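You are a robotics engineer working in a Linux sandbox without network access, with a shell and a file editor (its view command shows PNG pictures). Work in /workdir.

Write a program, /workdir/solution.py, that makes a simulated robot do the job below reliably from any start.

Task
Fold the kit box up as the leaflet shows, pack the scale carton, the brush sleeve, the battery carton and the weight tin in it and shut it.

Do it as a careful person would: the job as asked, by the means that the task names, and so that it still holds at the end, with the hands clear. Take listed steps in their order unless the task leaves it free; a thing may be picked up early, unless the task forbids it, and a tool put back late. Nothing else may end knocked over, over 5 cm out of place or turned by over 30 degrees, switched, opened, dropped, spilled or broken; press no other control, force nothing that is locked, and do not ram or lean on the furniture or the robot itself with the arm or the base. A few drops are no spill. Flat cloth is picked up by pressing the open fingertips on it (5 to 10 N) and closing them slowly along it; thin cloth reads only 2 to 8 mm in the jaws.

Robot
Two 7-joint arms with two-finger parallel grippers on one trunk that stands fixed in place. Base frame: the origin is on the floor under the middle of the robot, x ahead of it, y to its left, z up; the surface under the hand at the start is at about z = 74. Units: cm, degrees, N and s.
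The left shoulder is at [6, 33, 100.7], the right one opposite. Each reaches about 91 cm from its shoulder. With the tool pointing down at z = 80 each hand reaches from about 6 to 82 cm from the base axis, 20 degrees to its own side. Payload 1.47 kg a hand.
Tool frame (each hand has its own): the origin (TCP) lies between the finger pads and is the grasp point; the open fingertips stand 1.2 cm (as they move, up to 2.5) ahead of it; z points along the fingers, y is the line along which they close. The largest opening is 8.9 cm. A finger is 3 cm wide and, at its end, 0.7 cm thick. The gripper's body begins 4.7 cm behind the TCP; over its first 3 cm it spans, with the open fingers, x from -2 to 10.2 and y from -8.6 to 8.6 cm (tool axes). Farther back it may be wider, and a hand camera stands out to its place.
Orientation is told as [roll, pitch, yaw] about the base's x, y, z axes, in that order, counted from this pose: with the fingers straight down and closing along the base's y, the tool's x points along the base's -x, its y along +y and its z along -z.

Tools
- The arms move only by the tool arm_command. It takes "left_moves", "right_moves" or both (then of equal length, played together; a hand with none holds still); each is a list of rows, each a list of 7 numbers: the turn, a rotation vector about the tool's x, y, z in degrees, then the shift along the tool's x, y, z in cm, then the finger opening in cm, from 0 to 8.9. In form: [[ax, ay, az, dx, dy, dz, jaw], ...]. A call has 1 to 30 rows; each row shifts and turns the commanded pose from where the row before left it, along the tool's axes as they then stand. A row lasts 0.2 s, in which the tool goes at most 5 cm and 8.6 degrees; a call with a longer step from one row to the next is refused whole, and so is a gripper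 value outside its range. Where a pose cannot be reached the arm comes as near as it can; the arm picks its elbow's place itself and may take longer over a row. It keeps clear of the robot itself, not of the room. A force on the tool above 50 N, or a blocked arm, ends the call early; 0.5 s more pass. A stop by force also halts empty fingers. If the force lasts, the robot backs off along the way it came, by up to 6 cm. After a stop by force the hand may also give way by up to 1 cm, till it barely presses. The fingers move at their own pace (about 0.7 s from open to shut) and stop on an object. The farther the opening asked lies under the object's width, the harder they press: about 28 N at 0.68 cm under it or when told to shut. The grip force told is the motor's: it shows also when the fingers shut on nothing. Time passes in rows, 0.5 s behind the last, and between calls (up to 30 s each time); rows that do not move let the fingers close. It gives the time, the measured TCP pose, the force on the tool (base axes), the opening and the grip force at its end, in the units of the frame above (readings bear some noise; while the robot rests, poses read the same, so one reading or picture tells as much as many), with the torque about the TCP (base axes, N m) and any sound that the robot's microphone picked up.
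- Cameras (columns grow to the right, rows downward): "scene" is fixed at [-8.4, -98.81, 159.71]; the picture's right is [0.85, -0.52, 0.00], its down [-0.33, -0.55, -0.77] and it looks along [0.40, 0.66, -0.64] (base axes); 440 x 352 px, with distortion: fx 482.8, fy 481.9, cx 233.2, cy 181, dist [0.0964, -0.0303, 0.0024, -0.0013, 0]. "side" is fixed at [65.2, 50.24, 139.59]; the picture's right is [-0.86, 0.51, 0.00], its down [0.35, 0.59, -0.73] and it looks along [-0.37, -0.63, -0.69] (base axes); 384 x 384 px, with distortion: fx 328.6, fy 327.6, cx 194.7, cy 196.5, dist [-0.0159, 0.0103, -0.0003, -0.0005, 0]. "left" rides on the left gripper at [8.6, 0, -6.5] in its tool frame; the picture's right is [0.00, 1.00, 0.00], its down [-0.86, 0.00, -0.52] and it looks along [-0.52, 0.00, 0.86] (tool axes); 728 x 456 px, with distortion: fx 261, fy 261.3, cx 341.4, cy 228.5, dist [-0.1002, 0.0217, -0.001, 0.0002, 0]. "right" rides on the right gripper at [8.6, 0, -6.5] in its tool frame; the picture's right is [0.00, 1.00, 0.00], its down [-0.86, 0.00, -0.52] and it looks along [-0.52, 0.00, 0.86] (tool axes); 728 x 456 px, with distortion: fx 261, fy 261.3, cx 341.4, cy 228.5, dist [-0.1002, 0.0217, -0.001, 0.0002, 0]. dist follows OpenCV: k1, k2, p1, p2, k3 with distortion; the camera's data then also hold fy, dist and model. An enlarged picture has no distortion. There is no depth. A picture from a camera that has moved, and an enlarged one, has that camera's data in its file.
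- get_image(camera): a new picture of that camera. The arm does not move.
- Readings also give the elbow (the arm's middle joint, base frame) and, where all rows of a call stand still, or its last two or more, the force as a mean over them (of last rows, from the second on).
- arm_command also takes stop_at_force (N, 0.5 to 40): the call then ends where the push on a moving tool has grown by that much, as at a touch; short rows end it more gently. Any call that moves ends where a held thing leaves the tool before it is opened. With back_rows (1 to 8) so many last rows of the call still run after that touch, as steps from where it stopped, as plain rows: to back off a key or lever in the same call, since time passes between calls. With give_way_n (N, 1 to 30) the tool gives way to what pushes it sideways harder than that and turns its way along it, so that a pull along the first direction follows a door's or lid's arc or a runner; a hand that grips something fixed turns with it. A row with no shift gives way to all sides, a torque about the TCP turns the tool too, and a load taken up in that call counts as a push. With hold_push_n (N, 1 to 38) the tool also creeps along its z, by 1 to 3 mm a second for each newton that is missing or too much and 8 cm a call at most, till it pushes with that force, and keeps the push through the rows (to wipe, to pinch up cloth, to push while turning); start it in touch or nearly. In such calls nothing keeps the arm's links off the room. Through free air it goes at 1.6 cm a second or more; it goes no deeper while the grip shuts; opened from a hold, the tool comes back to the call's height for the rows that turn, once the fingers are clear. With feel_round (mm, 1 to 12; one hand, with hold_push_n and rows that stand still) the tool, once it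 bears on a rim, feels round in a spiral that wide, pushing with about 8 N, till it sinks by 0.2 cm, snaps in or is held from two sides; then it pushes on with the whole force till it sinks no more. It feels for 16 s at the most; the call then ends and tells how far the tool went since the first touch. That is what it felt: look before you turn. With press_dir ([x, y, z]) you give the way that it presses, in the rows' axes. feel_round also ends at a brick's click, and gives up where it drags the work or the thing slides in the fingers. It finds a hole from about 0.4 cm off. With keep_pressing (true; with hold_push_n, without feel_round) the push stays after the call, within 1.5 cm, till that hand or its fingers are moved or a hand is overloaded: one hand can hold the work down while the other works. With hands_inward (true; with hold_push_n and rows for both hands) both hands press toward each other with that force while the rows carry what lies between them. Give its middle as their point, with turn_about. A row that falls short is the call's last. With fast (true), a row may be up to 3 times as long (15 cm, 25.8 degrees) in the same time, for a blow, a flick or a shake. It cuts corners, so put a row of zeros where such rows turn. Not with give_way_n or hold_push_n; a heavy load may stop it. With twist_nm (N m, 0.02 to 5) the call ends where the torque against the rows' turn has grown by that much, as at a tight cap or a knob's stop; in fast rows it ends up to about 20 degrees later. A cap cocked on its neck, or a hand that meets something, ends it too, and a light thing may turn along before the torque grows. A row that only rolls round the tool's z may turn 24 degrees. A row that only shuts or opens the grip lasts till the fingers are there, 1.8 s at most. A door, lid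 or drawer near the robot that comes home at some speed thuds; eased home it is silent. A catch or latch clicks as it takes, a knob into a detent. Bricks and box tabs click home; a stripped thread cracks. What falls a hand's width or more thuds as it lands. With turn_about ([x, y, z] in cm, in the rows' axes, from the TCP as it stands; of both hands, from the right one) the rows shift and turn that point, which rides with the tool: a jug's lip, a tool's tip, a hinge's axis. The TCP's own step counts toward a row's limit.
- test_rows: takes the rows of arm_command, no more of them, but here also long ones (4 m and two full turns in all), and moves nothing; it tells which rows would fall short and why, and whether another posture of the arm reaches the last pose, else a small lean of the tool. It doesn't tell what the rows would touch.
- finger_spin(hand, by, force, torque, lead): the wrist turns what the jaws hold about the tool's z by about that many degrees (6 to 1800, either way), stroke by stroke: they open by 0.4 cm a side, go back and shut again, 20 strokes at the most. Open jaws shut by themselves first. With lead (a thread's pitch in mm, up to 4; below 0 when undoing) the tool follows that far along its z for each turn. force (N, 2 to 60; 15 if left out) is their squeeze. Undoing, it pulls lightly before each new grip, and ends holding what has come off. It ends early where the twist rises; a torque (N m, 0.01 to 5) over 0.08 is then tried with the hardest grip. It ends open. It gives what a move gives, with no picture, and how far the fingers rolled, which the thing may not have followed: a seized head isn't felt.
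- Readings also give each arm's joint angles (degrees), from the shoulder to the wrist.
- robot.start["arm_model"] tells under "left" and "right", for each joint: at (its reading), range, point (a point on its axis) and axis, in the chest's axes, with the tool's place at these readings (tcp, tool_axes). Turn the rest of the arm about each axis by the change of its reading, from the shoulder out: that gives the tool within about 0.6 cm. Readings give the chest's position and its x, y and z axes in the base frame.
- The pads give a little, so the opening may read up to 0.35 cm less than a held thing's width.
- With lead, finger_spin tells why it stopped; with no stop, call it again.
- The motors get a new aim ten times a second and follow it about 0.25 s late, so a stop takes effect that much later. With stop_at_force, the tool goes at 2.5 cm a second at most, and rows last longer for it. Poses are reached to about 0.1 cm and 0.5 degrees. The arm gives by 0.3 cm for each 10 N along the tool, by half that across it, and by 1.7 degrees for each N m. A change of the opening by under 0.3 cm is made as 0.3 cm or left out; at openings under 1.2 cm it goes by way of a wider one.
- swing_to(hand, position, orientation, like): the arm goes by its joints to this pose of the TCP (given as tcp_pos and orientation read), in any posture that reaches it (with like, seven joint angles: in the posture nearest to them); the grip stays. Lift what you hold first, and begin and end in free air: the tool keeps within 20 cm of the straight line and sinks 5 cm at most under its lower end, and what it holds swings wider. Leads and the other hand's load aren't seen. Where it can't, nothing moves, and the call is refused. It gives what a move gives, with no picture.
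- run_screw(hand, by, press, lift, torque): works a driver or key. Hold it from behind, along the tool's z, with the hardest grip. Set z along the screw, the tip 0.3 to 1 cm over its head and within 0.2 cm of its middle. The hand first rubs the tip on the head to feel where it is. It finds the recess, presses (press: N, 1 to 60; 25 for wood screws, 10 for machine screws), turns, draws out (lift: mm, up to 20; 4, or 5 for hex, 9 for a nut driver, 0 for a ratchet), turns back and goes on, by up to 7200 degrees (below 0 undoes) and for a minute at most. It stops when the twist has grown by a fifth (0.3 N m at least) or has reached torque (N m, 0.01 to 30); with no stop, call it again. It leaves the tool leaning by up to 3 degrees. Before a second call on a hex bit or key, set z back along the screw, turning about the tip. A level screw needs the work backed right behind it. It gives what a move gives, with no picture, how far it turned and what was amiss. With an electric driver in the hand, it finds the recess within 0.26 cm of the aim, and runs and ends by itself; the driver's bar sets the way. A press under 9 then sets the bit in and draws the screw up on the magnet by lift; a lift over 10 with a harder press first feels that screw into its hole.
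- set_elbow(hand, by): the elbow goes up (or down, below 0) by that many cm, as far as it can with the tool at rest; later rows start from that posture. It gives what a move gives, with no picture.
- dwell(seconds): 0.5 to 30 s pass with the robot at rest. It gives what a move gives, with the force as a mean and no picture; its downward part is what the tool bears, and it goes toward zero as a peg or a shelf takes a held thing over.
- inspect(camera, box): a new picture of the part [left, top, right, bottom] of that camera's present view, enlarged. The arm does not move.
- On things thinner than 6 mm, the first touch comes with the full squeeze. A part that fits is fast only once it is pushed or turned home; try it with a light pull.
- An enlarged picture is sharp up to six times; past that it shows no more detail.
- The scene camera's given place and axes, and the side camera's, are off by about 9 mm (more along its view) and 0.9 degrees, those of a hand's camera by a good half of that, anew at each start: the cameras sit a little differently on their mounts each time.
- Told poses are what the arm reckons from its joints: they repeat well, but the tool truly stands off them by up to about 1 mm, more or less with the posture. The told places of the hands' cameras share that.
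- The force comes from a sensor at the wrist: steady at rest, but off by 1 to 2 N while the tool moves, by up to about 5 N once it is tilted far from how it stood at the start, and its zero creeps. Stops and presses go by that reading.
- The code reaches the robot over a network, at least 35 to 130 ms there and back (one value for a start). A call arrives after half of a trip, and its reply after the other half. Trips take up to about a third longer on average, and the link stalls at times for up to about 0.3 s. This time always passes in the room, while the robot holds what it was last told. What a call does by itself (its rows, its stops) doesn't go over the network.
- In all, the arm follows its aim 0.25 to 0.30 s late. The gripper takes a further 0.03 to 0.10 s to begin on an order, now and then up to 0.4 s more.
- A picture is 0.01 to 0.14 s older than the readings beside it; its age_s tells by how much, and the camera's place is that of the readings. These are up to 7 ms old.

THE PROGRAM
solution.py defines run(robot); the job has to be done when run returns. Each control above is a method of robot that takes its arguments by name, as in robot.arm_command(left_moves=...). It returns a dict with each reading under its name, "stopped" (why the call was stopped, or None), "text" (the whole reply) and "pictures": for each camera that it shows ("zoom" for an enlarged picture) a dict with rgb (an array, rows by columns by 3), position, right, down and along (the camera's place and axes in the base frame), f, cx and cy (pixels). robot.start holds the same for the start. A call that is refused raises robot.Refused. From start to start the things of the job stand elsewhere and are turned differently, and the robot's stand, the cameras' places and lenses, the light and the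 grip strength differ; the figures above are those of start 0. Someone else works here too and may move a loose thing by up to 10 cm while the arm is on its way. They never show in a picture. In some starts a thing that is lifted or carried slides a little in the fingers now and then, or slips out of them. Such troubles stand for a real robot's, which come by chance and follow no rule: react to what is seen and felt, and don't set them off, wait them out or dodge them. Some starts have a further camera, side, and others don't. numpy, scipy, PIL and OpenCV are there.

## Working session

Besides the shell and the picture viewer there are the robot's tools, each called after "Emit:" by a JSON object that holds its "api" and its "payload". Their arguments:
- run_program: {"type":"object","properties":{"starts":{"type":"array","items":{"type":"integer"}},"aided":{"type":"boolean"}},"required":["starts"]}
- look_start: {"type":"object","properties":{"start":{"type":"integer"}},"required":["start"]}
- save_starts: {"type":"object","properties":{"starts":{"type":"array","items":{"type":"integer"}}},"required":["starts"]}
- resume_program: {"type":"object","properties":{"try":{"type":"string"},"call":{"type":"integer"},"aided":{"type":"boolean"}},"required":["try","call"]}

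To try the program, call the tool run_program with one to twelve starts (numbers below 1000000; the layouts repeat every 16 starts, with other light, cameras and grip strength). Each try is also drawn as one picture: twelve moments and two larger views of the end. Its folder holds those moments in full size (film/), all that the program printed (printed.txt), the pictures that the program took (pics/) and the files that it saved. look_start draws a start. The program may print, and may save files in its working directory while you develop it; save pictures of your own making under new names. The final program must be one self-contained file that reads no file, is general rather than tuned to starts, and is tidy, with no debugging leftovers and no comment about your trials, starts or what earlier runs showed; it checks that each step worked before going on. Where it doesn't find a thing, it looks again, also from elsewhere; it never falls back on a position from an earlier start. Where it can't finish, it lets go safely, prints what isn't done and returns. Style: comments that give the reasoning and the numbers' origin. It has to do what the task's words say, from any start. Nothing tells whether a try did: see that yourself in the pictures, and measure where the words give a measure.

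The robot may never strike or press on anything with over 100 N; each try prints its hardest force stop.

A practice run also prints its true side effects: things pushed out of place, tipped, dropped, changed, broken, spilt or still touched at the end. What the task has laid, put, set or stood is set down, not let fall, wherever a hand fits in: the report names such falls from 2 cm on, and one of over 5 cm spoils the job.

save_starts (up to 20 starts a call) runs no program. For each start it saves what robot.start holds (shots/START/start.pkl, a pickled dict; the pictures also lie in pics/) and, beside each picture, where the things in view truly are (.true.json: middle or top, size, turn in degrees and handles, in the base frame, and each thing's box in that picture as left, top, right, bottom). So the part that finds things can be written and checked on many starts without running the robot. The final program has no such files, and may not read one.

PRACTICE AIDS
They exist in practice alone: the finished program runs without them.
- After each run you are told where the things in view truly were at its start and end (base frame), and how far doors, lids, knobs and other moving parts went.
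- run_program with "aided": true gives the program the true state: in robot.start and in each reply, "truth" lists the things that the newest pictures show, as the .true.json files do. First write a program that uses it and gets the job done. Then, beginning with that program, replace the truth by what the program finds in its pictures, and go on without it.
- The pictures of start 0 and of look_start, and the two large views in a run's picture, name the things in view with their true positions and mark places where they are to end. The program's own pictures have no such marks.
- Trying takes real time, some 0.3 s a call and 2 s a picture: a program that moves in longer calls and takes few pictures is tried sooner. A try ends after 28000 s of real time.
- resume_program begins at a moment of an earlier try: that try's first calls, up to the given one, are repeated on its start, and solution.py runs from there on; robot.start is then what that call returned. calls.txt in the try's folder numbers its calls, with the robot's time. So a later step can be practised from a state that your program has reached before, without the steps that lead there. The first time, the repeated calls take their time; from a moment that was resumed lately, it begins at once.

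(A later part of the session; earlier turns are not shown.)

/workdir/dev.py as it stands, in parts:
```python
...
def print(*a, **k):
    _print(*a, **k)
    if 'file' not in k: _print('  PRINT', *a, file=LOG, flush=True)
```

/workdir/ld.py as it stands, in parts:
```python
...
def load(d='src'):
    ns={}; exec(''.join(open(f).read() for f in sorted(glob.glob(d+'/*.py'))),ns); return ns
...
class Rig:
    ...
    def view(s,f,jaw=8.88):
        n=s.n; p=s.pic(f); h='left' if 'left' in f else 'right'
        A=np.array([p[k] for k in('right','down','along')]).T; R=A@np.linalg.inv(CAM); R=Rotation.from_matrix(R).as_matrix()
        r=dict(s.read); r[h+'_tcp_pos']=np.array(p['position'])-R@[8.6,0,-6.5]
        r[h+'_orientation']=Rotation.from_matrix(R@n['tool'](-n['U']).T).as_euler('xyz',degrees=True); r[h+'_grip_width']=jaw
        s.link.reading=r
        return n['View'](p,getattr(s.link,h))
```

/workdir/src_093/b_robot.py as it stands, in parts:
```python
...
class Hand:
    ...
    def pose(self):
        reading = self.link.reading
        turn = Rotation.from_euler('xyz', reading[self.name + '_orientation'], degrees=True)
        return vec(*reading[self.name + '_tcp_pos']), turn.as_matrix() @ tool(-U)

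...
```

```bash
cd /workdir; sed -n 261,560p src/e_steps.py
```

```text
        self.box.angles[name] = 84
        self.look(hand, place, V * toward, {where + ' side': (65, 100), name: (20, 125)})
        if self.box.angles[name] < 65:
            raise Failed(f'the {name} does not stay in')

    # ---- front wall

    def crease_inner_wall(self):
        """Take the inner wall by its faces and turn it. A push on its face would bend only the
        crease of the wall top, and the wall would later jam edge-on against the floor."""
        hand, box = self.left, self.box

        def at(front, top, inner, jaw, along=5.2):
            # Working off the middle and leaning toward the robot keeps the wrist within reach. If
            # the box is far off, the pads twist on the card to lean more, and keep off the near ear.
            more = far * np.interp(front + top + inner, [75, 135], [0, 1])
            axes = tool(U, V, 90 - front - top - inner) @ rot(V, 8 + 17 * more)
            return front_point(front, top, inner, along, far - 1), axes, jaw

        self.look(hand, (0, 12, 18), U)
        far = np.interp(norm(box.pose[:2] - hand.shoulder[:2]), [65, 68], [0, 1])
        if box.angles['front wall'] < 20:
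            # The first stroke bends the nearest creases, 5.9 from the edge, whatever its arc.
            length = sum(LENGTH[name] for name in ('front wall', 'wall top', 'inner wall'))
            self.lift(hand, 'front wall', HINGE['front wall'], length, U, (0, 12, 18), 5.9)
        # The wall rests at about 27: the lower finger goes under it and lifts it into the grip.
        position, axes = at(38, 0, 0, 8.0, 6.4)[0], at(45, 0, 0, 8.0)[1]
        # Leaning so, the hand comes nearly in line with the forearm, where the wrist can flip over.
        # With the shoulder turned toward the box from the outset, the wrist stays bent.
        ready = position - axes[:, 2] * 6 + UP * 2
        hand.home()
        hand.swing(box.at(ready + UP * 8), box.axes @ axes, [55, -15, -30, 145, 60, 35, -15])
        hand.move(box.at(ready), jaw=8.0)
        hand.move(box.at(position), step=2)
        hand.follow(box.path(at(44 + 8 * t, 0, 0, 7 - 5.5 * t, 6.2 - t) for t in sweep(0, 1, 0.2)))
        if not hand.pinch_card():
            box.angles['front wall'] = 15
            raise Failed('the inner wall is not between the fingers')
        # The front wall goes flat again meanwhile, so that the hand turns over the floor.
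        hand.follow(box.path(at(np.interp(t, [0, 0.6], [52, 1]), 5 * t, 130 * t, 0.0)
                             for t in sweep(0.04, 1, 0.04)), stop_at_force=30)
        self.link.dwell(8)
        # Back to where the crease rests, with the front wall bent up to stay off the table.
        hand.follow(box.path(at(np.interp(t, [0.3, 1], [1, 55]), 5, np.interp(t, [0, 0.6], [130, 72]), 0.0)
                             for t in sweep(0.07, 1, 0.07)))
        self.link.dwell(3)
        hand.follow(box.path(at(a, 5, 72, 0.0) for a in (50, 45, 40, 35)))
        hand.grip(4.0)
        hand.shift(hand.aim[1][:, 2] * -6)
        box.angles.update({'front wall': 28, 'wall top': 7, 'inner wall': 65})

    def roll_front_wall(self):
        """Stand the front wall up with one finger and draw the inner wall down with the other."""
        hand, box = self.left, self.box

        def outer_tip(point, lean, jaw):
            # The hand works off the middle and leans outward, to leave room for the other hand.
            axes = tool(U, V, lean)
            outer = np.sign(axes[:, 1] @ V)
            axes = axes @ rot(V, 12 * outer)
            return point + U * 3 - axes @ vec(0, outer * jaw / 2, tip_ahead(jaw)), axes, jaw

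        def raising(a):
            """The outer fingertip on the front wall's outer face, with the wall at this angle."""
            height = np.interp(a, [22, 60], [4.2, 3.2])
            point = HINGE['front wall'] + height * rising(V, a) + CARD / 2 * rising(V, a - 90)
            return outer_tip(point, np.interp(a, [40, 90], [48, 42]), 8.9)

        def closing(a):
            """The inner fingertip on the inner wall, with both creases together at this angle; the
            outer one stays on the upright wall's face at v = 7.8."""
            top = np.interp(a, [120, 180], [20, 55])
            along = np.interp(a, [90, 180], [3.9, 3.2])
            inner = front_point(89, top, a - top, along) + CARD / 2 * rising(V, a)
            lean = np.interp(a, [50, 90, 130, 170], [48, 34, 16, 0])
            jaw = (7.8 - inner[1]) / cos(lean)
            return outer_tip(inner + jaw * rising(V, -lean), lean, jaw)

        self.look(hand, (0, 12, 18), U)
        position, axes, _ = raising(22)
        entry = position + V * 2.3 * (box.angles['front wall'] < 35)    # round the fold, if it is low
        hand.travel(*box.put(entry - axes[:, 2] * 6 + UP * 6, axes, 8.9))
        hand.follow(box.path((p, axes) for p in (entry - axes[:, 2] * 4, entry, position)), step=1.5)
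        hand.follow(box.path(map(raising, sweep(30, 86, 4))))
        hand.follow(box.path(map(closing, sweep(45, 120, 5))), step=1, stop_at_force=35)
        for _ in range(3):
            for angles in (sweep(125, 165, 5), (170, 175, 180, 180, 180)):
                hand.follow(box.path(map(closing, angles)), step=1, stop_at_force=35)
            # The fold has to push the ears down, and they give way only slowly.
            for _ in range(4):
                if hand.width < 1.4:    # the finished double wall is 1 thick
                    return
                self.link.dwell(5)
            # Opening a little lets a stuck ear settle before the next squeeze.
            hand.follow(box.path(map(closing, sweep(150, 110, 10))), may_stop=True)
        hand.grip(6.0)
        box.angles.update({'front wall': 43, 'wall top': 12, 'inner wall': 75})
        raise Failed('the inner wall does not come down')

    def press_tabs_home(self):
        """Press the wall top down while the left hand keeps the double wall pinched. The push grows
        until both tabs have clicked."""
        hand, box = self.right, self.box
        # Leaning toward the robot keeps the wrist 13 clear of the left forearm. Far to the right
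        # that takes less lean, and more would bring the wrist against its own shoulder.
        lean = np.interp(box.pose[1], [-22, -15], [22, 32])
        position, axes, _ = touching(vec(-5.5, 7.2, 5.95), UP, tool(-V, -U, lean))
        # The hand is nearly in line with the forearm: start with both wrist rolls far from their ends.
        hand.home()
        hand.swing(box.at(-4, -8, 20), box.axes @ axes, [-10, -45, 40, 160, 40, 30, 90])
        hand.move(box.at(-4, -4, 16), jaw=0.0)
        hand.follow(box.path((position + by, axes) for by in (vec(-1, -4, 4), UP * 2, UP * 0.3)), step=2)
        self.link.heard = ''
        # The inner wall has 0.3 to sink: a pinch that sinks farther draws it along and does not brake it.
        self.left.shift(UP * -0.8, step=0.2)
        for force in (10, 20, 25, 30, 35, 38, 38, 38):
            hand.press(force, 4)
            # The wall top turns about its outer edge, so a slight inward drag adds to the leverage.
            hand.press_true(force, box.axes @ -V * force / 7)
            if self.link.heard.count('click') >= 2:
                break
        hand.come_off(UP * 3)
        hand.shift(box.axes @ vec(-2, -4, 3))
        hand.travel(*box.put(vec(-8, -30, 22), tool(-V)))
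        if 'click' not in self.link.heard:
            raise Failed('the tabs do not click into their slots')
        box.angles.update({name: 90 for name in CREASES if 'side' in name or 'front' in name})
        box.angles.update({'wall top': 83, 'inner wall': 97})

    def draw_tray(self):
        """Draw the tray by its front wall to the board, where the left hand reaches all of it."""
        hand, box = self.left, self.box
        x, y, _ = box.pose
        x = max(x, min(NEAREST, self.leaflet_foot(y - 12) - 19))    # the far wing's edge is at 13.5
        goal = vec(x, self.board_edge(x) - 7.8 - 4)     # 4 stay free for a finger
        hand.grip(0.5)
        hand.shift(vec(*goal - box.pose[:2], 0), step=0.8)
        box.pose[:2] = goal
        hand.grip(4.0)
        hand.shift(UP * 9)

    def flatten_wall_top(self):
        """The tabs catch while the wall top still slopes. The fingers' flat end, laid across it,
        bears on its inner edge, where a push has the most leverage."""
        self.hold(self.left, vec(0, 6.0, 5.7), tool(V, V, -5), 38)
        self.link.dwell(4)
        self.let_go(self.left)
        self.box.angles.update({'wall top': 90, 'inner wall': 90})

    # ---- back wall and lid

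    def steady(self):
        """Pin the tray by its front wall, out of the lid's way. The fingers' flat end lies on the
        wall's outer edge, and its lower corner hangs outside, so the wall cannot slip from under it."""
        self.attempt(self.left, self.hold, self.left, vec(3, 9.0, 5.3), tool(V, V, 20), 20)

    def push_lid(self, start, end):
        """Put a finger behind the lid and push it from one angle to another."""
        hand, box = self.right, self.box
        position, axes, _ = behind_lid(start)
        position = position - V * 3.5
        hand.travel(*box.put(position + UP * 9, axes, 0.0))
        hand.move(box.at(position), step=2)
        hand.follow(box.path(map(behind_lid, sweep(start, end, 3))), step=1.5)

    def raise_back_wall(self):
        """Lift the lid by its flap until a finger fits under it, then push the wall upright."""
        hand, box = self.right, self.box

        def at(lid, flap, jaw, along=4.5):
            point = lid_point(lid, 0, LENGTH['lid'], -2) + along * rising(-V, flap)
            return point, tool(U, V, flap - 90), jaw

        self.look(hand, (0, -22, 22), U)
        position, axes, _ = at(0, 75, 6.0, 5.4)
        hand.travel(*box.put(position - axes[:, 2] * 6, axes, 6.0))
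        hand.move(box.at(position), step=2)
        hand.follow(box.path([at(0, 75, 3.0, 4.9), at(0, 75, 1.5)]))
        if not hand.pinch_card():
            raise Failed('the flap is not between the fingers')
        # Bent to 54, the back wall keeps the lid's far end well off the table.
        hand.follow(box.path(at(a, 75 + 0.9 * a, 0.0) for a in sweep(3, 54, 3)))
        self.link.dwell(3)
        hand.follow(box.path(at(a, 72 + a, 0.0) for a in sweep(50, 26, 4)))
        hand.grip(4.0)
        hand.shift(hand.aim[1][:, 2] * -5)
        self.push_lid(12, 110)
        self.link.dwell(10)
        hand.follow(box.path(map(behind_lid, sweep(100, 40, 10))))
        hand.shift(UP * 6)
        box.angles.update({'back wall': 32, 'lid': 2})
        self.look(hand, (3, -18, 28), U, {'back wall': (0, 70)})
        if box.angles['back wall'] < 18:
            raise Failed('the back wall does not stay up')

    def swing_lid(self, wide_open):
        """The right hand swings the lid over. The left one holds the tray till the lid bears down
        on it, and then tucks the flap in behind the front wall."""
        left, right, box = self.left, self.right, self.box

        def swing(start, end):
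            if right.follow(box.path(map(behind_lid, sweep(start + 2, end, 2))), stop_at_force=15):
                raise Failed('the lid is blocked')

        def tucking(v, z=6.15):
            """The fingers' narrow side toward the flap, their end just over the wall top."""
            axes = tool(V, V, 10)
            return box.put(vec(3, v, z) - axes @ vec(-1.6, 0, tip_ahead(0)), axes, 0.0)

        if wide_open:
            self.steady()
            self.look(right, (0, -18, 28), U)
            self.push_lid(12, 100)
            swing(100, 124)
            left.press(1, 3)
            left.come_off(UP * 0.8)
            left.move(*tucking(11), step=1)
        else:
            left.travel(*tucking(13, 14))
            left.move(*tucking(11), step=2)
            self.push_lid(100, 124)
        # At 156 the flap's edge is just over the front wall, whose inner face is at v = 6.8; by
        # 168 it is inside. The wings, creased square, go in by themselves.
        swing(124, 156)
        left.move(*tucking(5.8), step=0.4)
        swing(156, 168)
        left.move(*tucking(10), step=1)
        left.move(*tucking(16, 14))
        swing(168, 180)
        # Held shut a while and let go slowly, the lid is kept down by the flap's friction.
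        self.link.dwell(10)
        right.shift(UP * 2, step=0.1)
        box.angles.update({'back wall': 88, 'lid': 92, 'flap': 88})

    def shut(self):
        """Swing the lid over until it is seen to stay shut by itself."""
        left, right, box = self.left, self.right, self.box
        gap = 90
        for _ in range(4):
            try:
                self.swing_lid(gap == 90)
            except Failed as error:
                print('Trying again:', error)
                left.withdraw()
                box.angles.update({'back wall': 50, 'lid': 34})     # as far as they spring back
            right.withdraw()
            right.travel(*box.put(vec(-4, -32, 26), tool(U)))
            left.grip(8.9)
            gap = lid_gap(box, self.look(left, (0, 11, 16), V))
            if gap <= 3:
                return
        raise Failed('the lid does not stay shut')

    # ---- the leaflet's steps in their order

    def fold_tray(self):
        """Side walls, ears, then the front wall rolled over the ears. Each hand holds while the
        other folds at its own end. Folded to 140 or 150, a crease rests a little short of square."""
        left, right, box = self.left, self.right, self.box
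        for where, side in SIDES.items():
            self.attempt(right, self.fold_flat_panel, where + ' side', -3 * V, -V, 150, 84,
                         (side * 3, -8, 18))
        for where in ('far', 'near'):
            self.attempt(right, self.fold_ear, right, where, 'back', 148)
        self.let_go(left)
        left.travel(*box.put(vec(0, 26, 20), tool(V)))
        self.attempt(right, self.hold, right, vec(0, -5, CARD), tool(U, -V, 42))
        for where in ('far', 'near'):
            self.attempt(left, self.fold_ear, left, where, 'front', 140)
        self.attempt(left, self.crease_inner_wall)
        self.attempt(left, self.roll_front_wall)
        self.let_go(right)
        self.attempt(right, self.press_tabs_home)
        self.draw_tray()
        self.attempt(left, self.flatten_wall_top)

    def fold_lid(self):
        """The wings and the flap are pre-creased while the lid still lies on the table: there it can be
        held, and the raised flap is then the handle by which to lift it."""
        left, right, box = self.left, self.right, self.box
        self.attempt(left, self.hold, left, vec(0, -17, CARD), tool(U, V, 35))
        # The wings have to rest square, or they would land on top of the side walls.
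        for where, side in SIDES.items():
            self.attempt(right, self.fold_flat_panel, where + ' wing', -2.5 * V, -V, 155, 89,
                         (side * 3, -25, 18))
        # The flap is left short of square, so that it will rub on the front wall and keep the lid shut.
        self.attempt(right, self.fold_flat_panel, 'flap', -2 * U, U, 122, 71, (-3, -28, 18), 30)
        right.travel(*box.put(vec(-6, -34, 22), tool(U)))
        self.let_go(left)
        self.steady()
        self.attempt(right, self.raise_back_wall)
        right.travel(*box.put(vec(-4, -32, 26), tool(U)))
        self.let_go(left)
```

```bash
cd /workdir; cp solution.py final_101.py; rm -rf src_101; cp -r src src_101; awk 'length>110' solution.py | wc -l
```

```text
0
```

Emit:
{"api": "run_program", "payload": {"starts": [406,405,407,400]}}

```text
start 406: the program ran to its end; ended at 1529 s after 805 calls; force stops 0; side effects: none; picture: runs/101_start406/film.png
truly, at the start (base frame, cm): kit box middle [35.8, -7.3, 74.1], turned 166.0 degrees; scale carton middle [48.4, 22.2, 75.9], turned -92.0 degrees; kit box inside top [35.8, -7.4, 74.3], turned 166.0 degrees; brush sleeve middle [40.4, 22.4, 75.7], turned -92.0 degrees; battery carton middle [34.5, 23.6, 75.7], turned -92.0 degrees; weight tin middle [27.9, 21.9, 75.8], turned -92.0 degrees; kit box left lid wing middle [41.9, -29.8, 74.1], turned to 0.0 degrees (shut 90.0, open 0.0); goods board middle [38.4, 22.5, 74.4], turned -92.0 degrees; kit box left back ear middle [45.3, -20.1, 74.1], turned to 0.0 degrees (shut 90.0, open 0.0); kit box lid middle [31.0, -26.8, 74.1], turned to -0.0 degrees (shut 90.0, open 0.0); kit box lid flap middle [28.8, -35.9, 74.1], turned to 0.0 degrees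 (shut 90.0, open 0.0); kit box back wall middle [33.4, -17.3, 74.1], turned to -0.0 degrees (shut 90.0, open 0.0); kit box left side middle [47.8, -10.2, 74.1], turned to 0.0 degrees (shut 90.0, open 0.0); kit box inner wall middle [39.7, 8.5, 74.1], turned to -0.0 degrees (shut 90.0, open 0.0); kit box right lid wing middle [20.1, -24.5, 74.1], turned to 0.0 degrees (shut 90.0, open 0.0); duster middle [71.8, -39.8, 76.1], its own corners [[65.7, -42.5, 74.1], [62.3, -34.9, 74.4], [73.2, -44.9, 78.2], [77.3, -48.2, 74.1]], 21% lying open
truly, at the end (base frame, cm): kit box middle [41.1, 2.2, 74.1], turned 178.0 degrees; scale carton middle [37.2, 2.1, 75.3], turned -92.0 degrees; kit box inside top [41.1, 2.0, 74.3], turned 178.0 degrees; brush sleeve middle [42.9, 2.0, 75.1], turned -92.0 degrees; battery carton middle [46.7, -1.3, 75.1], turned 178.0 degrees; weight tin middle [47.0, 3.8, 75.2], turned 176.0 degrees; goods board middle [38.4, 22.5, 74.4], turned -92.0 degrees; kit box wall top middle [41.3, 9.5, 79.4], turned to 91.7 degrees (shut 90.0, open 0.0); kit box front wall middle [41.3, 9.8, 76.8], turned to 89.5 degrees (shut 90.0, open 0.0); kit box right front ear middle [34.6, 9.7, 76.8], turned to 89.6 degrees (shut 90.0, open 0.0); kit box lid flap middle [41.3, 8.7, 77.2], turned to 87.2 degrees (shut 90.0, open 0.0); kit box inner wall middle [41.3, 9.1, 76.8], turned to 87.6 degrees (shut 90.0, open 0.0); kit box left front ear middle [48.0, 9.3, 76.8], turned to 89.6 degrees (shut 90.0, open 0.0); kit box back wall middle [40.8, -5.6, 76.8], turned to 87.6 degrees (shut 90.0, open 0.0); kit box lid middle [41.0, 1.5, 79.4], turned to 92.5 degrees (shut 90.0, open 0.0); kit box left back ear middle [47.6, -5.4, 76.8], turned to 89.5 degrees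 (shut 90.0, open 0.0)
truly, parts that move: kit box left lid wing turns from 90 (shut) to 0 (open) degrees: 0 at the start, 0 to 149.1 on the way, 89 at the end; kit box left back ear turns from 90 (shut) to 0 (open) degrees: 0 at the start, -13.5 to 145.3 on the way, 89.5 at the end; kit box lid turns from 90 (shut) to 0 (open) degrees: -0 at the start, -0.4 to 92.5 on the way, 92.5 at the end; kit box lid flap turns from 90 (shut) to 0 (open) degrees: 0 at the start, 0 to 120.1 on the way, 87.2 at the end; kit box back wall turns from 90 (shut) to 0 (open) degrees: -0 at the start, -0.3 to 89.6 on the way, 87.6 at the end; kit box left side turns from 90 (shut) to 0 (open) degrees: 0 at the start, 0 to 141.1 on the way, 89.5 at the end; kit box inner wall turns from 90 (shut) to 0 (open) degrees: -0 at the start, -1.5 to 120.6 on the way, 87.6 at the end; kit box right lid wing turns from 90 (shut) to 0 (open) degrees: 0 at the start, 0 to 152 on the way, 90.6 at the end
Trying again: the brush sleeve hangs aslant in the fingers
Trying again: the battery carton is not to be seen under the hand
Trying again: the battery carton hangs aslant in the fingers
Trying again: the battery carton hangs aslant in the fingers
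Trying again: the battery carton hangs aslant in the fingers
The box is folded, packed and shut.

start 405: the program ran to its end; ended at 1447 s after 759 calls; force stops 0; side effects: none; picture: runs/101_start405/film.png
truly, at the start (base frame, cm): kit box middle [39.7, -18.9, 74.1], turned 173.0 degrees; scale carton middle [56.1, 9.9, 75.9], turned -100.0 degrees; kit box inside top [39.7, -19.0, 74.3], turned 173.0 degrees; brush sleeve middle [48.3, 11.3, 75.7], turned -100.0 degrees; battery carton middle [42.5, 13.4, 75.7], turned -100.0 degrees; weight tin middle [35.8, 12.5, 75.8], turned -100.0 degrees; kit box left side middle [51.9, -20.4, 74.1], turned to 0.0 degrees (shut 90.0, open 0.0); kit box left back ear middle [50.7, -30.5, 74.1], turned to 0.0 degrees (shut 90.0, open 0.0); kit box back wall middle [38.4, -29.1, 74.1], turned to -0.0 degrees (shut 90.0, open 0.0); kit box left front ear middle [53.1, -10.2, 74.1], turned to -0.0 degrees (shut 90.0, open 0.0); goods board middle [46.3, 11.7, 74.4], turned -100.0 degrees; kit box left lid wing middle [48.4, -40.5, 74.1], turned to 0.0 degrees (shut 90.0, open 0.0); kit box front wall middle [40.9, -8.6, 74.1], turned to -0.0 degrees (shut 90.0, open 0.0); kit box lid middle [37.3, -38.8, 74.1], turned to 0.0 degrees (shut 90.0, open 0.0); kit box wall top middle [41.3, -5.6, 74.1], turned to -0.0 degrees (shut 90.0, open 0.0); kit box right side middle [27.5, -17.4, 74.1], turned to -0.0 degrees (shut 90.0, open 0.0)
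truly, at the end (base frame, cm): kit box middle [43.4, -9.2, 74.1], turned 178.0 degrees; scale carton middle [39.6, -9.2, 75.3], turned -91.0 degrees; kit box inside top [43.4, -9.3, 74.3], turned 178.0 degrees; brush sleeve middle [45.3, -9.4, 75.1], turned -92.0 degrees; battery carton middle [49.1, -12.8, 75.1], turned 178.0 degrees; weight tin middle [49.4, -7.6, 75.2], turned 168.0 degrees; kit box right back ear middle [36.4, -16.2, 76.8], turned to 89.5 degrees (shut 90.0, open 0.0); kit box back wall middle [43.1, -16.9, 76.8], turned to 87.6 degrees (shut 90.0, open 0.0); kit box lid middle [43.4, -9.9, 79.4], turned to 92.8 degrees (shut 90.0, open 0.0); kit box left back ear middle [49.8, -16.8, 76.8], turned to 89.5 degrees (shut 90.0, open 0.0); kit box right lid wing middle [34.2, -9.2, 77.4], turned to 91.0 degrees (shut 90.0, open 0.0); kit box right side middle [33.7, -8.8, 76.8], turned to 89.5 degrees (shut 90.0, open 0.0); goods board middle [46.3, 11.7, 74.4], turned -100.0 degrees; kit box left lid wing middle [52.6, -9.9, 77.4], turned to 89.8 degrees (shut 90.0, open 0.0); kit box left side middle [53.1, -9.5, 76.8], turned to 89.5 degrees (shut 90.0, open 0.0); kit box wall top middle [43.7, -1.8, 79.4], turned to 91.5 degrees (shut 90.0, open 0.0)
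truly, parts that move: kit box left side turns from 90 (shut) to 0 (open) degrees: 0 at the start, 0 to 140.8 on the way, 89.5 at the end; kit box left back ear turns from 90 (shut) to 0 (open) degrees: 0 at the start, -12.8 to 144.3 on the way, 89.5 at the end; kit box back wall turns from 90 (shut) to 0 (open) degrees: -0 at the start, -0.2 to 89.6 on the way, 87.6 at the end; kit box left front ear turns from 90 (shut) to 0 (open) degrees: -0 at the start, -12.8 to 138.7 on the way, 89.6 at the end; kit box left lid wing turns from 90 (shut) to 0 (open) degrees: 0 at the start, 0 to 150.5 on the way, 89.8 at the end; kit box front wall turns from 90 (shut) to 0 (open) degrees: -0 at the start, -0 to 90.5 on the way, 89.5 at the end; kit box lid turns from 90 (shut) to 0 (open) degrees: 0 at the start, -0.4 to 92.8 on the way, 92.8 at the end; kit box wall top turns from 90 (shut) to 0 (open) degrees: -0 at the start, -0 to 93 on the way, 91.5 at the end
Trying again: the battery carton hangs aslant in the fingers
Trying again: the battery carton hangs aslant in the fingers
Trying again: the battery carton hangs aslant in the fingers
Trying again: the battery carton hangs aslant in the fingers
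The box is folded, packed and shut.

start 407: the program ran to its end; ended at 1213 s after 617 calls; force stops 0; side effects: none; picture: runs/101_start407/film.png
truly, at the start (base frame, cm): kit box middle [46.5, -15.5, 74.1], turned -179.0 degrees; scale carton middle [54.6, 13.2, 75.9], turned -90.0 degrees; kit box inside top [46.5, -15.7, 74.3], turned -179.0 degrees; brush sleeve middle [46.6, 13.2, 75.7], turned -90.0 degrees; battery carton middle [40.6, 14.1, 75.7], turned -90.0 degrees; weight tin middle [34.1, 12.1, 75.8], turned -90.0 degrees; kit box right side middle [34.2, -15.7, 74.1], turned to 0.0 degrees (shut 90.0, open 0.0); kit box front wall middle [46.4, -5.2, 74.1], turned to -0.0 degrees (shut 90.0, open 0.0); kit box back wall middle [46.7, -25.9, 74.1], turned to -0.0 degrees (shut 90.0, open 0.0); kit box wall top middle [46.3, -2.2, 74.1], turned to -0.0 degrees (shut 90.0, open 0.0); kit box right front ear middle [34.1, -5.5, 74.1], turned to -0.0 degrees (shut 90.0, open 0.0); kit box right back ear middle [34.4, -26.0, 74.1], turned to 0.0 degrees (shut 90.0, open 0.0); kit box left side middle [58.9, -15.4, 74.1], turned to 0.0 degrees (shut 90.0, open 0.0); kit box inner wall middle [46.3, 0.7, 74.1], turned to -0.0 degrees (shut 90.0, open 0.0); kit box left front ear middle [58.7, -5.1, 74.1], turned to -0.0 degrees (shut 90.0, open 0.0); kit box left back ear middle [59.0, -25.6, 74.1], turned to 0.0 degrees (shut 90.0, open 0.0)
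truly, at the end (base frame, cm): kit box middle [45.1, -6.8, 74.1], turned 179.0 degrees; scale carton middle [41.4, -7.0, 75.3], turned -90.0 degrees; kit box inside top [45.1, -7.0, 74.3], turned 179.0 degrees; brush sleeve middle [47.1, -7.1, 75.1], turned -90.0 degrees; battery carton middle [50.8, -10.2, 75.1], turned 179.0 degrees; weight tin middle [50.9, -5.2, 75.2], turned -180.0 degrees; kit box right back ear middle [38.3, -14.1, 76.8], turned to 89.5 degrees (shut 90.0, open 0.0); kit box back wall middle [45.0, -14.6, 76.8], turned to 87.6 degrees (shut 90.0, open 0.0); kit box lid middle [45.1, -7.5, 79.4], turned to 92.9 degrees (shut 90.0, open 0.0); goods board middle [44.6, 13.2, 74.4], turned -90.0 degrees; kit box left back ear middle [51.8, -14.2, 76.8], turned to 89.5 degrees (shut 90.0, open 0.0); kit box right lid wing middle [35.9, -7.2, 77.3], turned to 91.2 degrees (shut 90.0, open 0.0); kit box right side middle [35.4, -6.7, 76.8], turned to 89.5 degrees (shut 90.0, open 0.0); kit box left lid wing middle [54.3, -7.3, 77.3], turned to 89.8 degrees (shut 90.0, open 0.0); kit box wall top middle [45.2, 0.5, 79.4], turned to 91.5 degrees (shut 90.0, open 0.0); kit box left side middle [54.8, -6.9, 76.8], turned to 89.5 degrees (shut 90.0, open 0.0)
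truly, parts that move: kit box right side turns from 90 (shut) to 0 (open) degrees: 0 at the start, 0 to 145.4 on the way, 89.5 at the end; kit box front wall turns from 90 (shut) to 0 (open) degrees: -0 at the start, -0 to 90.5 on the way, 89.5 at the end; kit box back wall turns from 90 (shut) to 0 (open) degrees: -0 at the start, -0.4 to 89.9 on the way, 87.6 at the end; kit box wall top turns from 90 (shut) to 0 (open) degrees: -0 at the start, -0 to 92.9 on the way, 91.5 at the end; kit box right front ear turns from 90 (shut) to 0 (open) degrees: -0 at the start, -25.5 to 138.8 on the way, 89.6 at the end; kit box right back ear turns from 90 (shut) to 0 (open) degrees: 0 at the start, -25.4 to 144.2 on the way, 89.5 at the end; kit box left side turns from 90 (shut) to 0 (open) degrees: 0 at the start, 0 to 141.1 on the way, 89.5 at the end; kit box inner wall turns from 90 (shut) to 0 (open) degrees: -0 at the start, -2.8 to 122.9 on the way, 87.7 at the end
The box is folded, packed and shut.

start 400: the program ran to its end; ended at 1517 s after 773 calls; force stops 0; side effects: none; picture: runs/101_start400/film.png
truly, at the start (base frame, cm): kit box middle [37.5, -12.6, 74.1], turned -176.0 degrees; scale carton middle [52.7, 16.9, 75.9], turned -87.0 degrees; kit box inside top [37.5, -12.8, 74.3], turned -176.0 degrees; brush sleeve middle [44.7, 16.5, 75.7], turned -87.0 degrees; battery carton middle [38.6, 17.2, 75.7], turned -87.0 degrees; weight tin middle [32.2, 14.9, 75.8], turned -87.0 degrees; kit box left back ear middle [50.5, -22.0, 74.1], turned to 0.0 degrees (shut 90.0, open 0.0); goods board middle [42.7, 16.4, 74.4], turned -87.0 degrees; kit box left lid wing middle [50.1, -32.2, 74.1], turned to 0.0 degrees (shut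 90.0, open 0.0); kit box left side middle [49.8, -11.7, 74.1], turned to 0.0 degrees (shut 90.0, open 0.0); leaflet middle [71.8, -10.2, 87.3], turned -88.0 degrees; kit box back wall middle [38.2, -22.9, 74.1], turned to -0.0 degrees (shut 90.0, open 0.0); kit box lid middle [38.9, -32.7, 74.1], turned to 0.0 degrees (shut 90.0, open 0.0); kit box left front ear middle [49.0, -1.5, 74.1], turned to -0.0 degrees (shut 90.0, open 0.0); kit box inner wall middle [36.3, 3.6, 74.1], turned to -0.0 degrees (shut 90.0, open 0.0); kit box wall top middle [36.5, 0.7, 74.1], turned to -0.0 degrees (shut 90.0, open 0.0)
truly, at the end (base frame, cm): kit box middle [41.6, -3.6, 74.1], turned 180.0 degrees; scale carton middle [37.8, -3.9, 75.3], turned -91.0 degrees; kit box inside top [41.6, -3.8, 74.3], turned 180.0 degrees; brush sleeve middle [43.5, -3.8, 75.1], turned -90.0 degrees; battery carton middle [47.3, -6.9, 75.1], turned 179.0 degrees; weight tin middle [47.2, -1.9, 75.2], turned -178.0 degrees; goods board middle [42.7, 16.4, 74.4], turned -87.0 degrees; kit box back wall middle [41.6, -11.4, 76.8], turned to 87.6 degrees (shut 90.0, open 0.0); kit box right back ear middle [34.8, -11.0, 76.8], turned to 89.5 degrees (shut 90.0, open 0.0); kit box left back ear middle [48.3, -11.0, 76.8], turned to 89.4 degrees (shut 90.0, open 0.0); kit box lid middle [41.6, -4.4, 79.5], turned to 91.9 degrees (shut 90.0, open 0.0); kit box wall top middle [41.6, 3.7, 79.4], turned to 91.0 degrees (shut 90.0, open 0.0); kit box right lid wing middle [32.4, -4.0, 77.5], turned to 90.0 degrees (shut 90.0, open 0.0); kit box front wall middle [41.6, 4.0, 76.8], turned to 89.5 degrees (shut 90.0, open 0.0); kit box right front ear middle [34.9, 3.7, 76.8], turned to 89.6 degrees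 (shut 90.0, open 0.0); kit box lid flap middle [41.6, 2.9, 77.4], turned to 87.8 degrees (shut 90.0, open 0.0)
truly, parts that move: kit box left back ear turns from 90 (shut) to 0 (open) degrees: 0 at the start, -10.7 to 143.9 on the way, 89.4 at the end; kit box left lid wing turns from 90 (shut) to 0 (open) degrees: 0 at the start, 0 to 148.8 on the way, 88.7 at the end; kit box left side turns from 90 (shut) to 0 (open) degrees: 0 at the start, 0 to 139.8 on the way, 89.4 at the end; kit box back wall turns from 90 (shut) to 0 (open) degrees: -0 at the start, -0.4 to 90 on the way, 87.6 at the end; kit box lid turns from 90 (shut) to 0 (open) degrees: 0 at the start, -0.4 to 91.9 on the way, 91.9 at the end; kit box left front ear turns from 90 (shut) to 0 (open) degrees: -0 at the start, -10.7 to 139.1 on the way, 89.6 at the end; kit box inner wall turns from 90 (shut) to 0 (open) degrees: -0 at the start, -2.4 to 123.4 on the way, 88.2 at the end; kit box wall top turns from 90 (shut) to 0 (open) degrees: -0 at the start, -0 to 92.6 on the way, 91 at the end
Trying again: the battery carton hangs aslant in the fingers
Trying again: the battery carton hangs aslant in the fingers
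Trying again: the battery carton hangs aslant in the fingers
Trying again: the battery carton hangs aslant in the fingers
The box is folded, packed and shut.
```

```bash
cd /workdir; cat ld.py; cat mont.py; ls runs/101_start405/pics | tail -90 | tr '\n' ' '; cat runs/101_start405/printed.txt; tail -5 runs/101_start405/calls.txt
```

```text
# build Views from the saved pictures of a hook-free run
import sys,glob,json,types,numpy as np
from PIL import Image
from scipy.spatial.transform import Rotation
def load(d='src'):
    ns={}; exec(''.join(open(f).read() for f in sorted(glob.glob(d+'/*.py'))),ns); return ns
CAM=np.array([[0,1,0],[-0.8556,0,-0.5176],[-0.5176,0,0.8556]]).T   # camera axes in tool axes
class Rig:
    def __init__(s,n):
        s.n=n; s.read={}
        for h,y in(('left',90),('right',-90)): s.read.update({h+'_tcp_pos':[10,y,130],h+'_orientation':[0,0,0],h+'_grip_width':8.88})
        s.link=n['Link'](types.SimpleNamespace(start=dict(s.read)))
    def pic(s,f):
        p=json.load(open(f[:-3]+'json')); p['rgb']=np.array(Image.open(f).convert('RGB')); return p
    def view(s,f,jaw=8.88):
        n=s.n; p=s.pic(f); h='left' if 'left' in f else 'right'
        A=np.array([p[k] for k in('right','down','along')]).T; R=A@np.linalg.inv(CAM); R=Rotation.from_matrix(R).as_matrix()
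        r=dict(s.read); r[h+'_tcp_pos']=np.array(p['position'])-R@[8.6,0,-6.5]
        r[h+'_orientation']=Rotation.from_matrix(R@n['tool'](-n['U']).T).as_euler('xyz',degrees=True); r[h+'_grip_width']=jaw
        s.link.reading=r
        return n['View'](p,getattr(s.link,h))
import sys,glob
from PIL import Image, ImageDraw
def mont(files,out='v/m.png',cols=2,w=728):
    ims=[Image.open(f).convert('RGB') for f in files]
    ims=[im.resize((w,int(im.size[1]*w/im.size[0])),Image.LANCZOS) for im in ims]
    h=max(i.size[1] for i in ims); rows=(len(ims)+cols-1)//cols
    W=Image.new('RGB',(w*cols,h*rows))
    for k,(im,f) in enumerate(zip(ims,files)):
        ImageDraw.Draw(im).text((3,3),f.split('/')[-1],fill=(255,255,0)); W.paste(im,((k%cols)*w,(k//cols)*h))
    W.save(out)
if __name__=='__main__':
    cols,w=int(sys.argv[1]),int(sys.argv[2]); mont(sys.argv[3:],cols=cols,w=w)
561_left.json 561_left.png 569_left.json 569_left.png 572_left.json 572_left.png 577_left.json 577_left.png 581_left.json 581_left.png 587_left.json 587_left.png 600_left.json 600_left.png 605_left.json 605_left.png 608_left.json 608_left.png 611_left.json 611_left.png 614_left.json 614_left.png 618_left.json 618_left.png 624_left.json 624_left.png 637_left.json 637_left.png 642_left.json 642_left.png 645_left.json 645_left.png 648_left.json 648_left.png 651_left.json 651_left.png 655_left.json 655_left.png 661_left.json 661_left.png 674_left.json 674_left.png 679_left.json 679_left.png 682_left.json 682_left.png 685_left.json 685_left.png 688_left.json 688_left.png 692_left.json 692_left.png 698_left.json 698_left.png 710_left.json 710_left.png 716_left.json 716_left.png 719_left.json 719_left.png 722_left.json 722_left.png 725_left.json 725_left.png 729_left.json 729_left.png 735_left.json 735_left.png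 738_left.json 738_left.png 746_left.json 746_left.png 749_left.json 749_left.png 754_left.json 754_left.png 759_left.json 759_left.png 765_left.json 765_left.png 768_left.json 768_left.png 776_left.json 776_left.png 779_left.json 779_left.png 787_right.json 787_right.png 813_left.json 813_left.png Trying again: the battery carton hangs aslant in the fingers
Trying again: the battery carton hangs aslant in the fingers
Trying again: the battery carton hangs aslant in the fingers
Trying again: the battery carton hangs aslant in the fingers
The box is folded, packed and shut.
755 1442.0 s arm_command
756 1444.2 s arm_command
757 1445.0 s arm_command
758 1445.8 s arm_command
759 1447.3 s arm_command
```

```bash
cd /workdir; R=runs/101_start405/pics; python mont.py 3 600 $R/561_left.png $R/587_left.png $R/624_left.png runs/101_start406/pics/$(ls runs/101_start406/pics | grep left.png | tail -40 | head -1) $R/735_left.png $R/738_left.png
cat > t40.py <<'E'
import sys,glob,numpy as np
from ld import *
n=load(); 
for run in sys.argv[1:]:
    rig=Rig(n)
    fs=sorted(glob.glob(run+'/pics/*_left.png'))
    for f in fs[-75:]:
        v=rig.view(f); tcp,ax=rig.link.left.pose
        if 83<tcp[2]<87.5: print(f, tcp.round(2))
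E
python t40.py runs/101_start405 runs/101_start406 runs/101_start400 runs/101_start407
```

```text
runs/101_start405/pics/037_left.png [ 39.67 -18.97  84.95]
runs/101_start405/pics/528_left.png [56.04  9.78 84.97]
runs/101_start405/pics/531_left.png [39.37 -9.54 84.96]
runs/101_start405/pics/558_left.png [48.21 11.21 85.39]
runs/101_start405/pics/561_left.png [45.07 -9.74 85.41]
runs/101_start405/pics/587_left.png [42.45 13.33 85.3 ]
runs/101_start405/pics/624_left.png [42.29 13.23 85.38]
runs/101_start405/pics/661_left.png [42.37 13.42 85.34]
runs/101_start405/pics/698_left.png [42.34 13.25 85.33]
runs/101_start405/pics/735_left.png [42.3  13.4  85.35]
runs/101_start405/pics/738_left.png [ 49.07 -12.58  85.22]
runs/101_start405/pics/765_left.png [35.76 12.36 85.19]
runs/101_start405/pics/768_left.png [49.11 -7.43 85.31]
runs/101_start406/pics/037_left.png [35.96 -7.15 85.01]
runs/101_start406/pics/553_left.png [48.32 22.21 85.08]
runs/101_start406/pics/556_left.png [37.24  1.97 84.98]
runs/101_start406/pics/582_left.png [40.35 22.47 85.36]
runs/101_start406/pics/619_left.png [40.49 22.29 85.33]
runs/101_start406/pics/622_left.png [42.94  1.83 85.38]
runs/101_start406/pics/673_left.png [34.4  23.75 85.37]
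runs/101_start406/pics/710_left.png [34.34 23.5  85.4 ]
runs/101_start406/pics/746_left.png [34.29 24.22 85.4 ]
runs/101_start406/pics/783_left.png [34.22 23.22 85.42]
runs/101_start406/pics/786_left.png [46.87 -1.17 85.4 ]
runs/101_start406/pics/813_left.png [27.87 21.82 85.21]
runs/101_start406/pics/816_left.png [46.94  3.87 85.17]
runs/101_start400/pics/038_left.png [ 37.3  -12.74  85.03]
runs/101_start400/pics/543_left.png [52.83 16.97 85.04]
runs/101_start400/pics/546_left.png [37.94 -4.03 84.96]
runs/101_start400/pics/573_left.png [44.81 16.71 85.32]
runs/101_start400/pics/576_left.png [43.69 -4.07 85.32]
runs/101_start400/pics/603_left.png [38.85 17.42 85.38]
runs/101_start400/pics/640_left.png [38.91 17.2  85.33]
runs/101_start400/pics/677_left.png [38.72 17.35 85.37]
runs/101_start400/pics/713_left.png [38.69 17.28 85.34]
runs/101_start400/pics/750_left.png [38.86 17.36 85.31]
runs/101_start400/pics/753_left.png [47.73 -6.87 85.34]
runs/101_start400/pics/780_left.png [32.31 14.99 85.22]
runs/101_start400/pics/783_left.png [47.55 -1.87 85.25]
runs/101_start407/pics/037_left.png [ 46.53 -15.69  84.93]
runs/101_start407/pics/531_left.png [54.79 13.24 84.97]
runs/101_start407/pics/534_left.png [41.43 -7.24 85.1 ]
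runs/101_start407/pics/560_left.png [46.8  13.09 85.4 ]
runs/101_start407/pics/564_left.png [47.11 -7.44 85.32]
runs/101_start407/pics/590_left.png [40.81 14.12 85.27]
runs/101_start407/pics/593_left.png [51.03 -9.92 85.4 ]
runs/101_start407/pics/620_left.png [34.21 11.96 85.24]
runs/101_start407/pics/623_left.png [51.09 -4.99 85.26]
```

View /workdir/v/m.png

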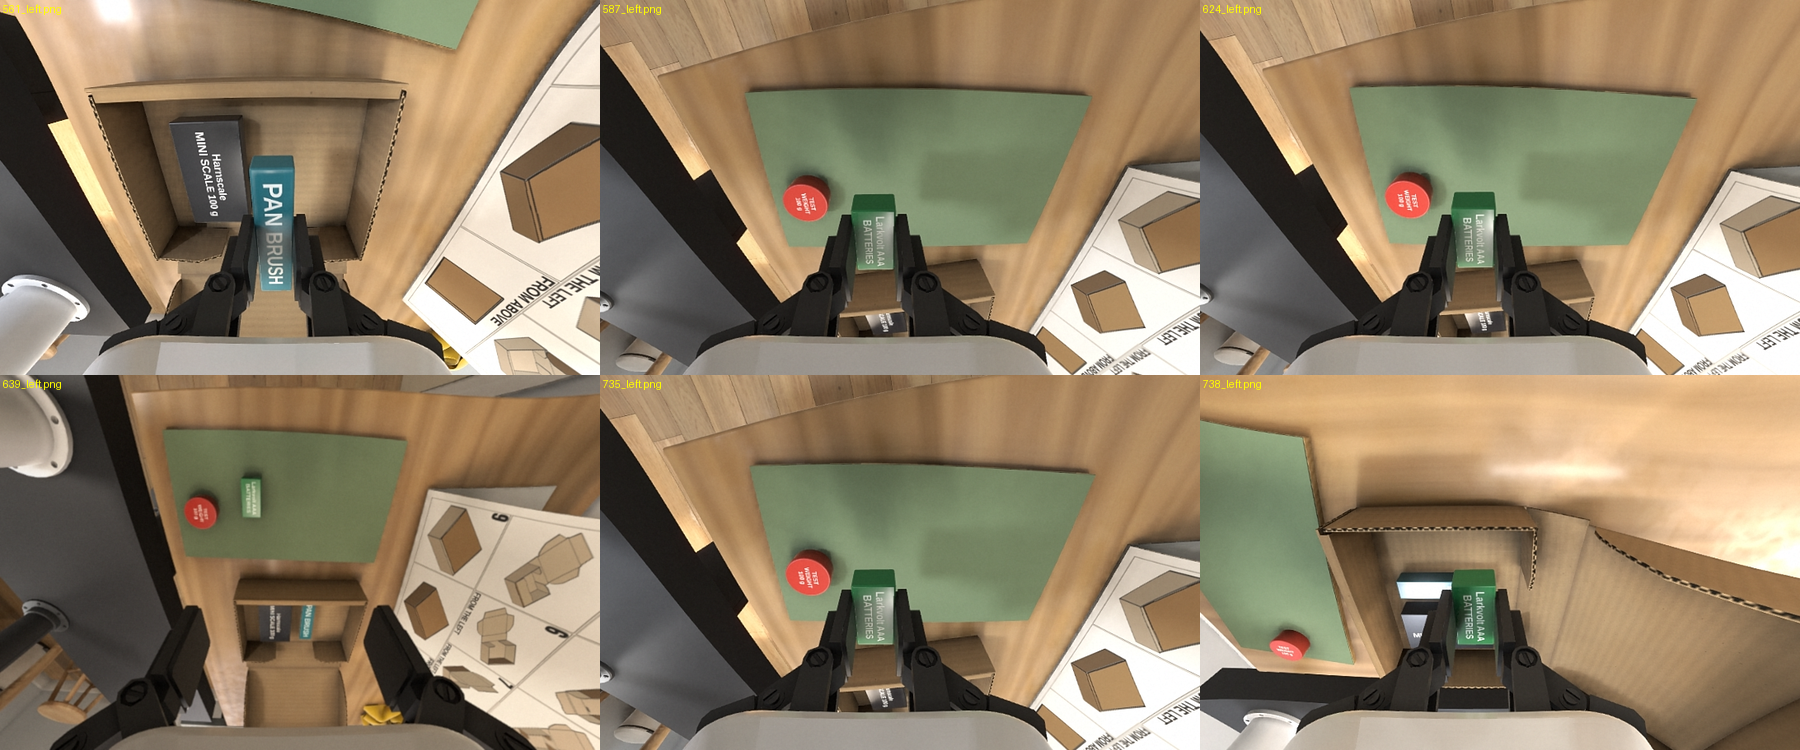

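```bash
cd /workdir; R=runs/101_start406/pics; python mont.py 3 600 $R/582_left.png $R/619_left.png $R/622_left.png $R/647_left.png $R/673_left.png $R/746_left.png 2>&1 | tail -1; ls $R | sed -n '/^63[0-9]/,/^67[0-9]/p' | grep png | tr '\n' ' '
cat > t40.py <<'E'
import sys,glob,numpy as np
from ld import *
n=load(); 
for run in sys.argv[1:]:
    rig=Rig(n)
    fs=sorted(glob.glob(run+'/pics/*_left.png'))
    vs=[rig.view(f) for f in fs[:5]]
    # colour cast from the survey
    rig2=Rig(n); 
    f0=[f for f in fs if 83<(rig.view(f),rig.link.left.pose[0][2])[1]<87.5]
    v=rig.view(f0[0]); tcp,ax=rig.link.left.pose
    box=n['Box']((tcp[0],tcp[1],0)); n['balance'](box,[v])
    for f in f0[1:]:
        v=rig.view(f); tcp,ax=rig.link.left.pose
        out=[]
        for name in n['PLACES']:
            v=rig.view(f,n['SIZES'][name][1]-0.1)
            s,h,y=n['find_thing'](v,name,tcp,4.5,lambda _:tcp[2]-n['grip_height'](name))
            out.append(f'{name[:4]} {s:5.2f} {(h-tcp)@ax[:,0]:5.2f}')
        print(f[-25:], ' | '.join(out))
E
python t40.py runs/101_start405 runs/101_start406 runs/101_start400 runs/101_start407
```

```text
FileNotFoundError: [Errno 2] No such file or directory: 'runs/101_start406/pics/647_left.png'
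631_left.png 634_left.png 639_left.png 643_left.png 648_left.png 653_left.png 656_left.png 659_left.png 662_left.png 667_left.png tart405/pics/528_left.png scal  0.33  0.77 | brus -0.02 -4.40 | batt -0.01 -4.44 | weig -0.02 -4.12
tart405/pics/531_left.png scal  0.36  0.89 | brus -0.00 -5.06 | batt -0.00 -4.21 | weig -0.01 -3.57
tart405/pics/558_left.png scal -0.03 -3.09 | brus  0.27 -0.01 | batt  0.01 -3.75 | weig -0.03 -4.15
tart405/pics/561_left.png scal -0.10  1.35 | brus  0.32  0.23 | batt -0.00 -3.92 | weig -0.04 -3.98
tart405/pics/587_left.png scal -0.15 -4.28 | brus -0.01 -4.73 | batt  0.07  0.14 | weig -0.03 -4.04
tart405/pics/624_left.png scal -0.15 -4.35 | brus -0.01 -4.78 | batt  0.10  0.24 | weig -0.03 -3.76
tart405/pics/661_left.png scal -0.14 -4.31 | brus -0.01 -4.75 | batt  0.07  0.13 | weig -0.03 -3.72
tart405/pics/698_left.png scal -0.14 -4.30 | brus -0.01 -4.76 | batt  0.09  0.13 | weig -0.03 -3.71
tart405/pics/735_left.png scal -0.13 -4.34 | brus -0.01 -4.79 | batt  0.07  0.09 | weig -0.03 -3.74
tart405/pics/738_left.png scal -0.17 -3.55 | brus -0.00 -5.04 | batt  0.50  0.12 | weig -0.02 -3.98
tart405/pics/765_left.png scal -0.21 -4.47 | brus -0.01 -4.89 | batt  0.00 -4.14 | weig  0.41  0.55
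tart405/pics/768_left.png scal -0.21 -3.46 | brus -0.01 -2.98 | batt  0.00 -3.98 | weig  0.64  0.38
tart406/pics/553_left.png scal  0.58  0.38 | brus -0.01 -4.74 | batt  0.00 -4.57 | weig -0.07 -3.23
tart406/pics/556_left.png scal  0.65  0.30 | brus -0.00 -4.98 | batt  0.00 -4.55 | weig -0.02 -3.95
tart406/pics/582_left.png scal  0.05 -4.06 | brus  0.22  0.07 | batt -0.00 -4.29 | weig -0.02 -4.14
tart406/pics/619_left.png scal  0.05 -4.02 | brus  0.26  0.15 | batt -0.00 -4.22 | weig -0.02 -4.16
tart406/pics/622_left.png scal -0.03 -3.55 | brus  0.39  0.14 | batt -0.00 -4.27 | weig -0.02 -4.10
tart406/pics/673_left.png scal -0.14 -4.70 | brus -0.02 -4.55 | batt  0.08  0.11 | weig -0.02 -4.11
tart406/pics/710_left.png scal -0.15 -4.57 | brus -0.01 -4.70 | batt  0.06  0.15 | weig -0.02 -4.23
tart406/pics/746_left.png scal -0.15 -4.69 | brus -0.02 -4.70 | batt  0.05 -0.23 | weig -0.02 -4.17
tart406/pics/783_left.png scal -0.14 -4.53 | brus -0.01 -4.75 | batt  0.06  0.12 | weig -0.02 -4.18
tart406/pics/786_left.png scal -0.18 -3.57 | brus -0.02 -2.94 | batt  0.54  0.07 | weig -0.03 -4.05
tart406/pics/813_left.png scal -0.14 -0.21 | brus -0.01 -4.86 | batt  0.00 -4.60 | weig  0.52  0.23
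tart406/pics/816_left.png scal -0.27 -3.59 | brus  0.00 -5.09 | batt  0.00 -4.39 | weig  0.80  0.11
tart400/pics/543_left.png scal  0.76 -1.56 | brus -0.01 -4.34 | batt -0.00 -3.90 | weig -0.01 -3.23
tart400/pics/546_left.png scal  0.77 -1.18 | brus -0.00 -4.92 | batt -0.00 -4.42 | weig -0.02 -4.28
tart400/pics/573_left.png scal  0.02 -4.51 | brus  0.36 -0.66 | batt -0.00 -4.32 | weig -0.03 -3.85
tart400/pics/576_left.png scal -0.07 -1.59 | brus  0.50 -0.73 | batt -0.00 -4.47 | weig -0.02 -4.10
tart400/pics/603_left.png scal -0.09 -4.19 | brus -0.00 -4.74 | batt  0.08 -0.36 | weig -0.18  1.21
tart400/pics/640_left.png scal -0.10 -4.11 | brus -0.00 -4.71 | batt  0.12 -0.25 | weig -0.19  1.21
tart400/pics/677_left.png scal -0.10 -4.12 | brus -0.00 -4.59 | batt  0.08 -0.39 | weig -0.17  1.04
tart400/pics/713_left.png scal -0.09 -4.20 | brus -0.00 -4.75 | batt  0.12 -0.25 | weig -0.18  1.26
tart400/pics/750_left.png scal -0.10 -4.10 | brus -0.00 -4.59 | batt  0.12 -0.19 | weig -0.16  1.06
tart400/pics/753_left.png scal -0.26 -3.50 | brus -0.00 -4.92 | batt  0.66 -1.01 | weig -0.02 -4.06
tart400/pics/780_left.png scal -0.28 -3.99 | brus  0.00 -5.05 | batt  0.00 -4.48 | weig  0.77 -1.08
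tart400/pics/783_left.png scal -0.39 -3.37 | brus -0.00 -3.53 | batt  0.00 -4.96 | weig  0.94 -1.19
tart407/pics/531_left.png scal  0.67 -0.40 | brus -0.01 -4.30 | batt -0.01 -2.15 | weig -0.02 -3.98
tart407/pics/534_left.png scal  0.68 -0.42 | brus -0.00 -4.95 | batt  0.02 -4.44 | weig  0.06 -4.45
tart407/pics/560_left.png scal -0.02 -4.30 | brus  0.55 -0.14 | batt  0.07 -1.78 | weig -0.03 -3.98
tart407/pics/564_left.png scal -0.08 -3.93 | brus  0.61 -0.11 | batt -0.00 -4.47 | weig -0.03 -3.92
tart407/pics/590_left.png scal -0.18 -3.57 | brus  0.00 -3.19 | batt  0.47 -0.23 | weig -0.03 -3.27
tart407/pics/593_left.png scal -0.20 -3.45 | brus -0.01 -2.81 | batt  0.68 -0.40 | weig -0.03 -3.90
tart407/pics/620_left.png scal -0.14 -4.92 | brus  0.03 -5.40 | batt  0.02 -5.19 | weig  0.70 -0.26
tart407/pics/623_left.png scal -0.35 -3.63 | brus -0.07 -3.58 | batt  0.00 -4.34 | weig  0.93 -0.30
```

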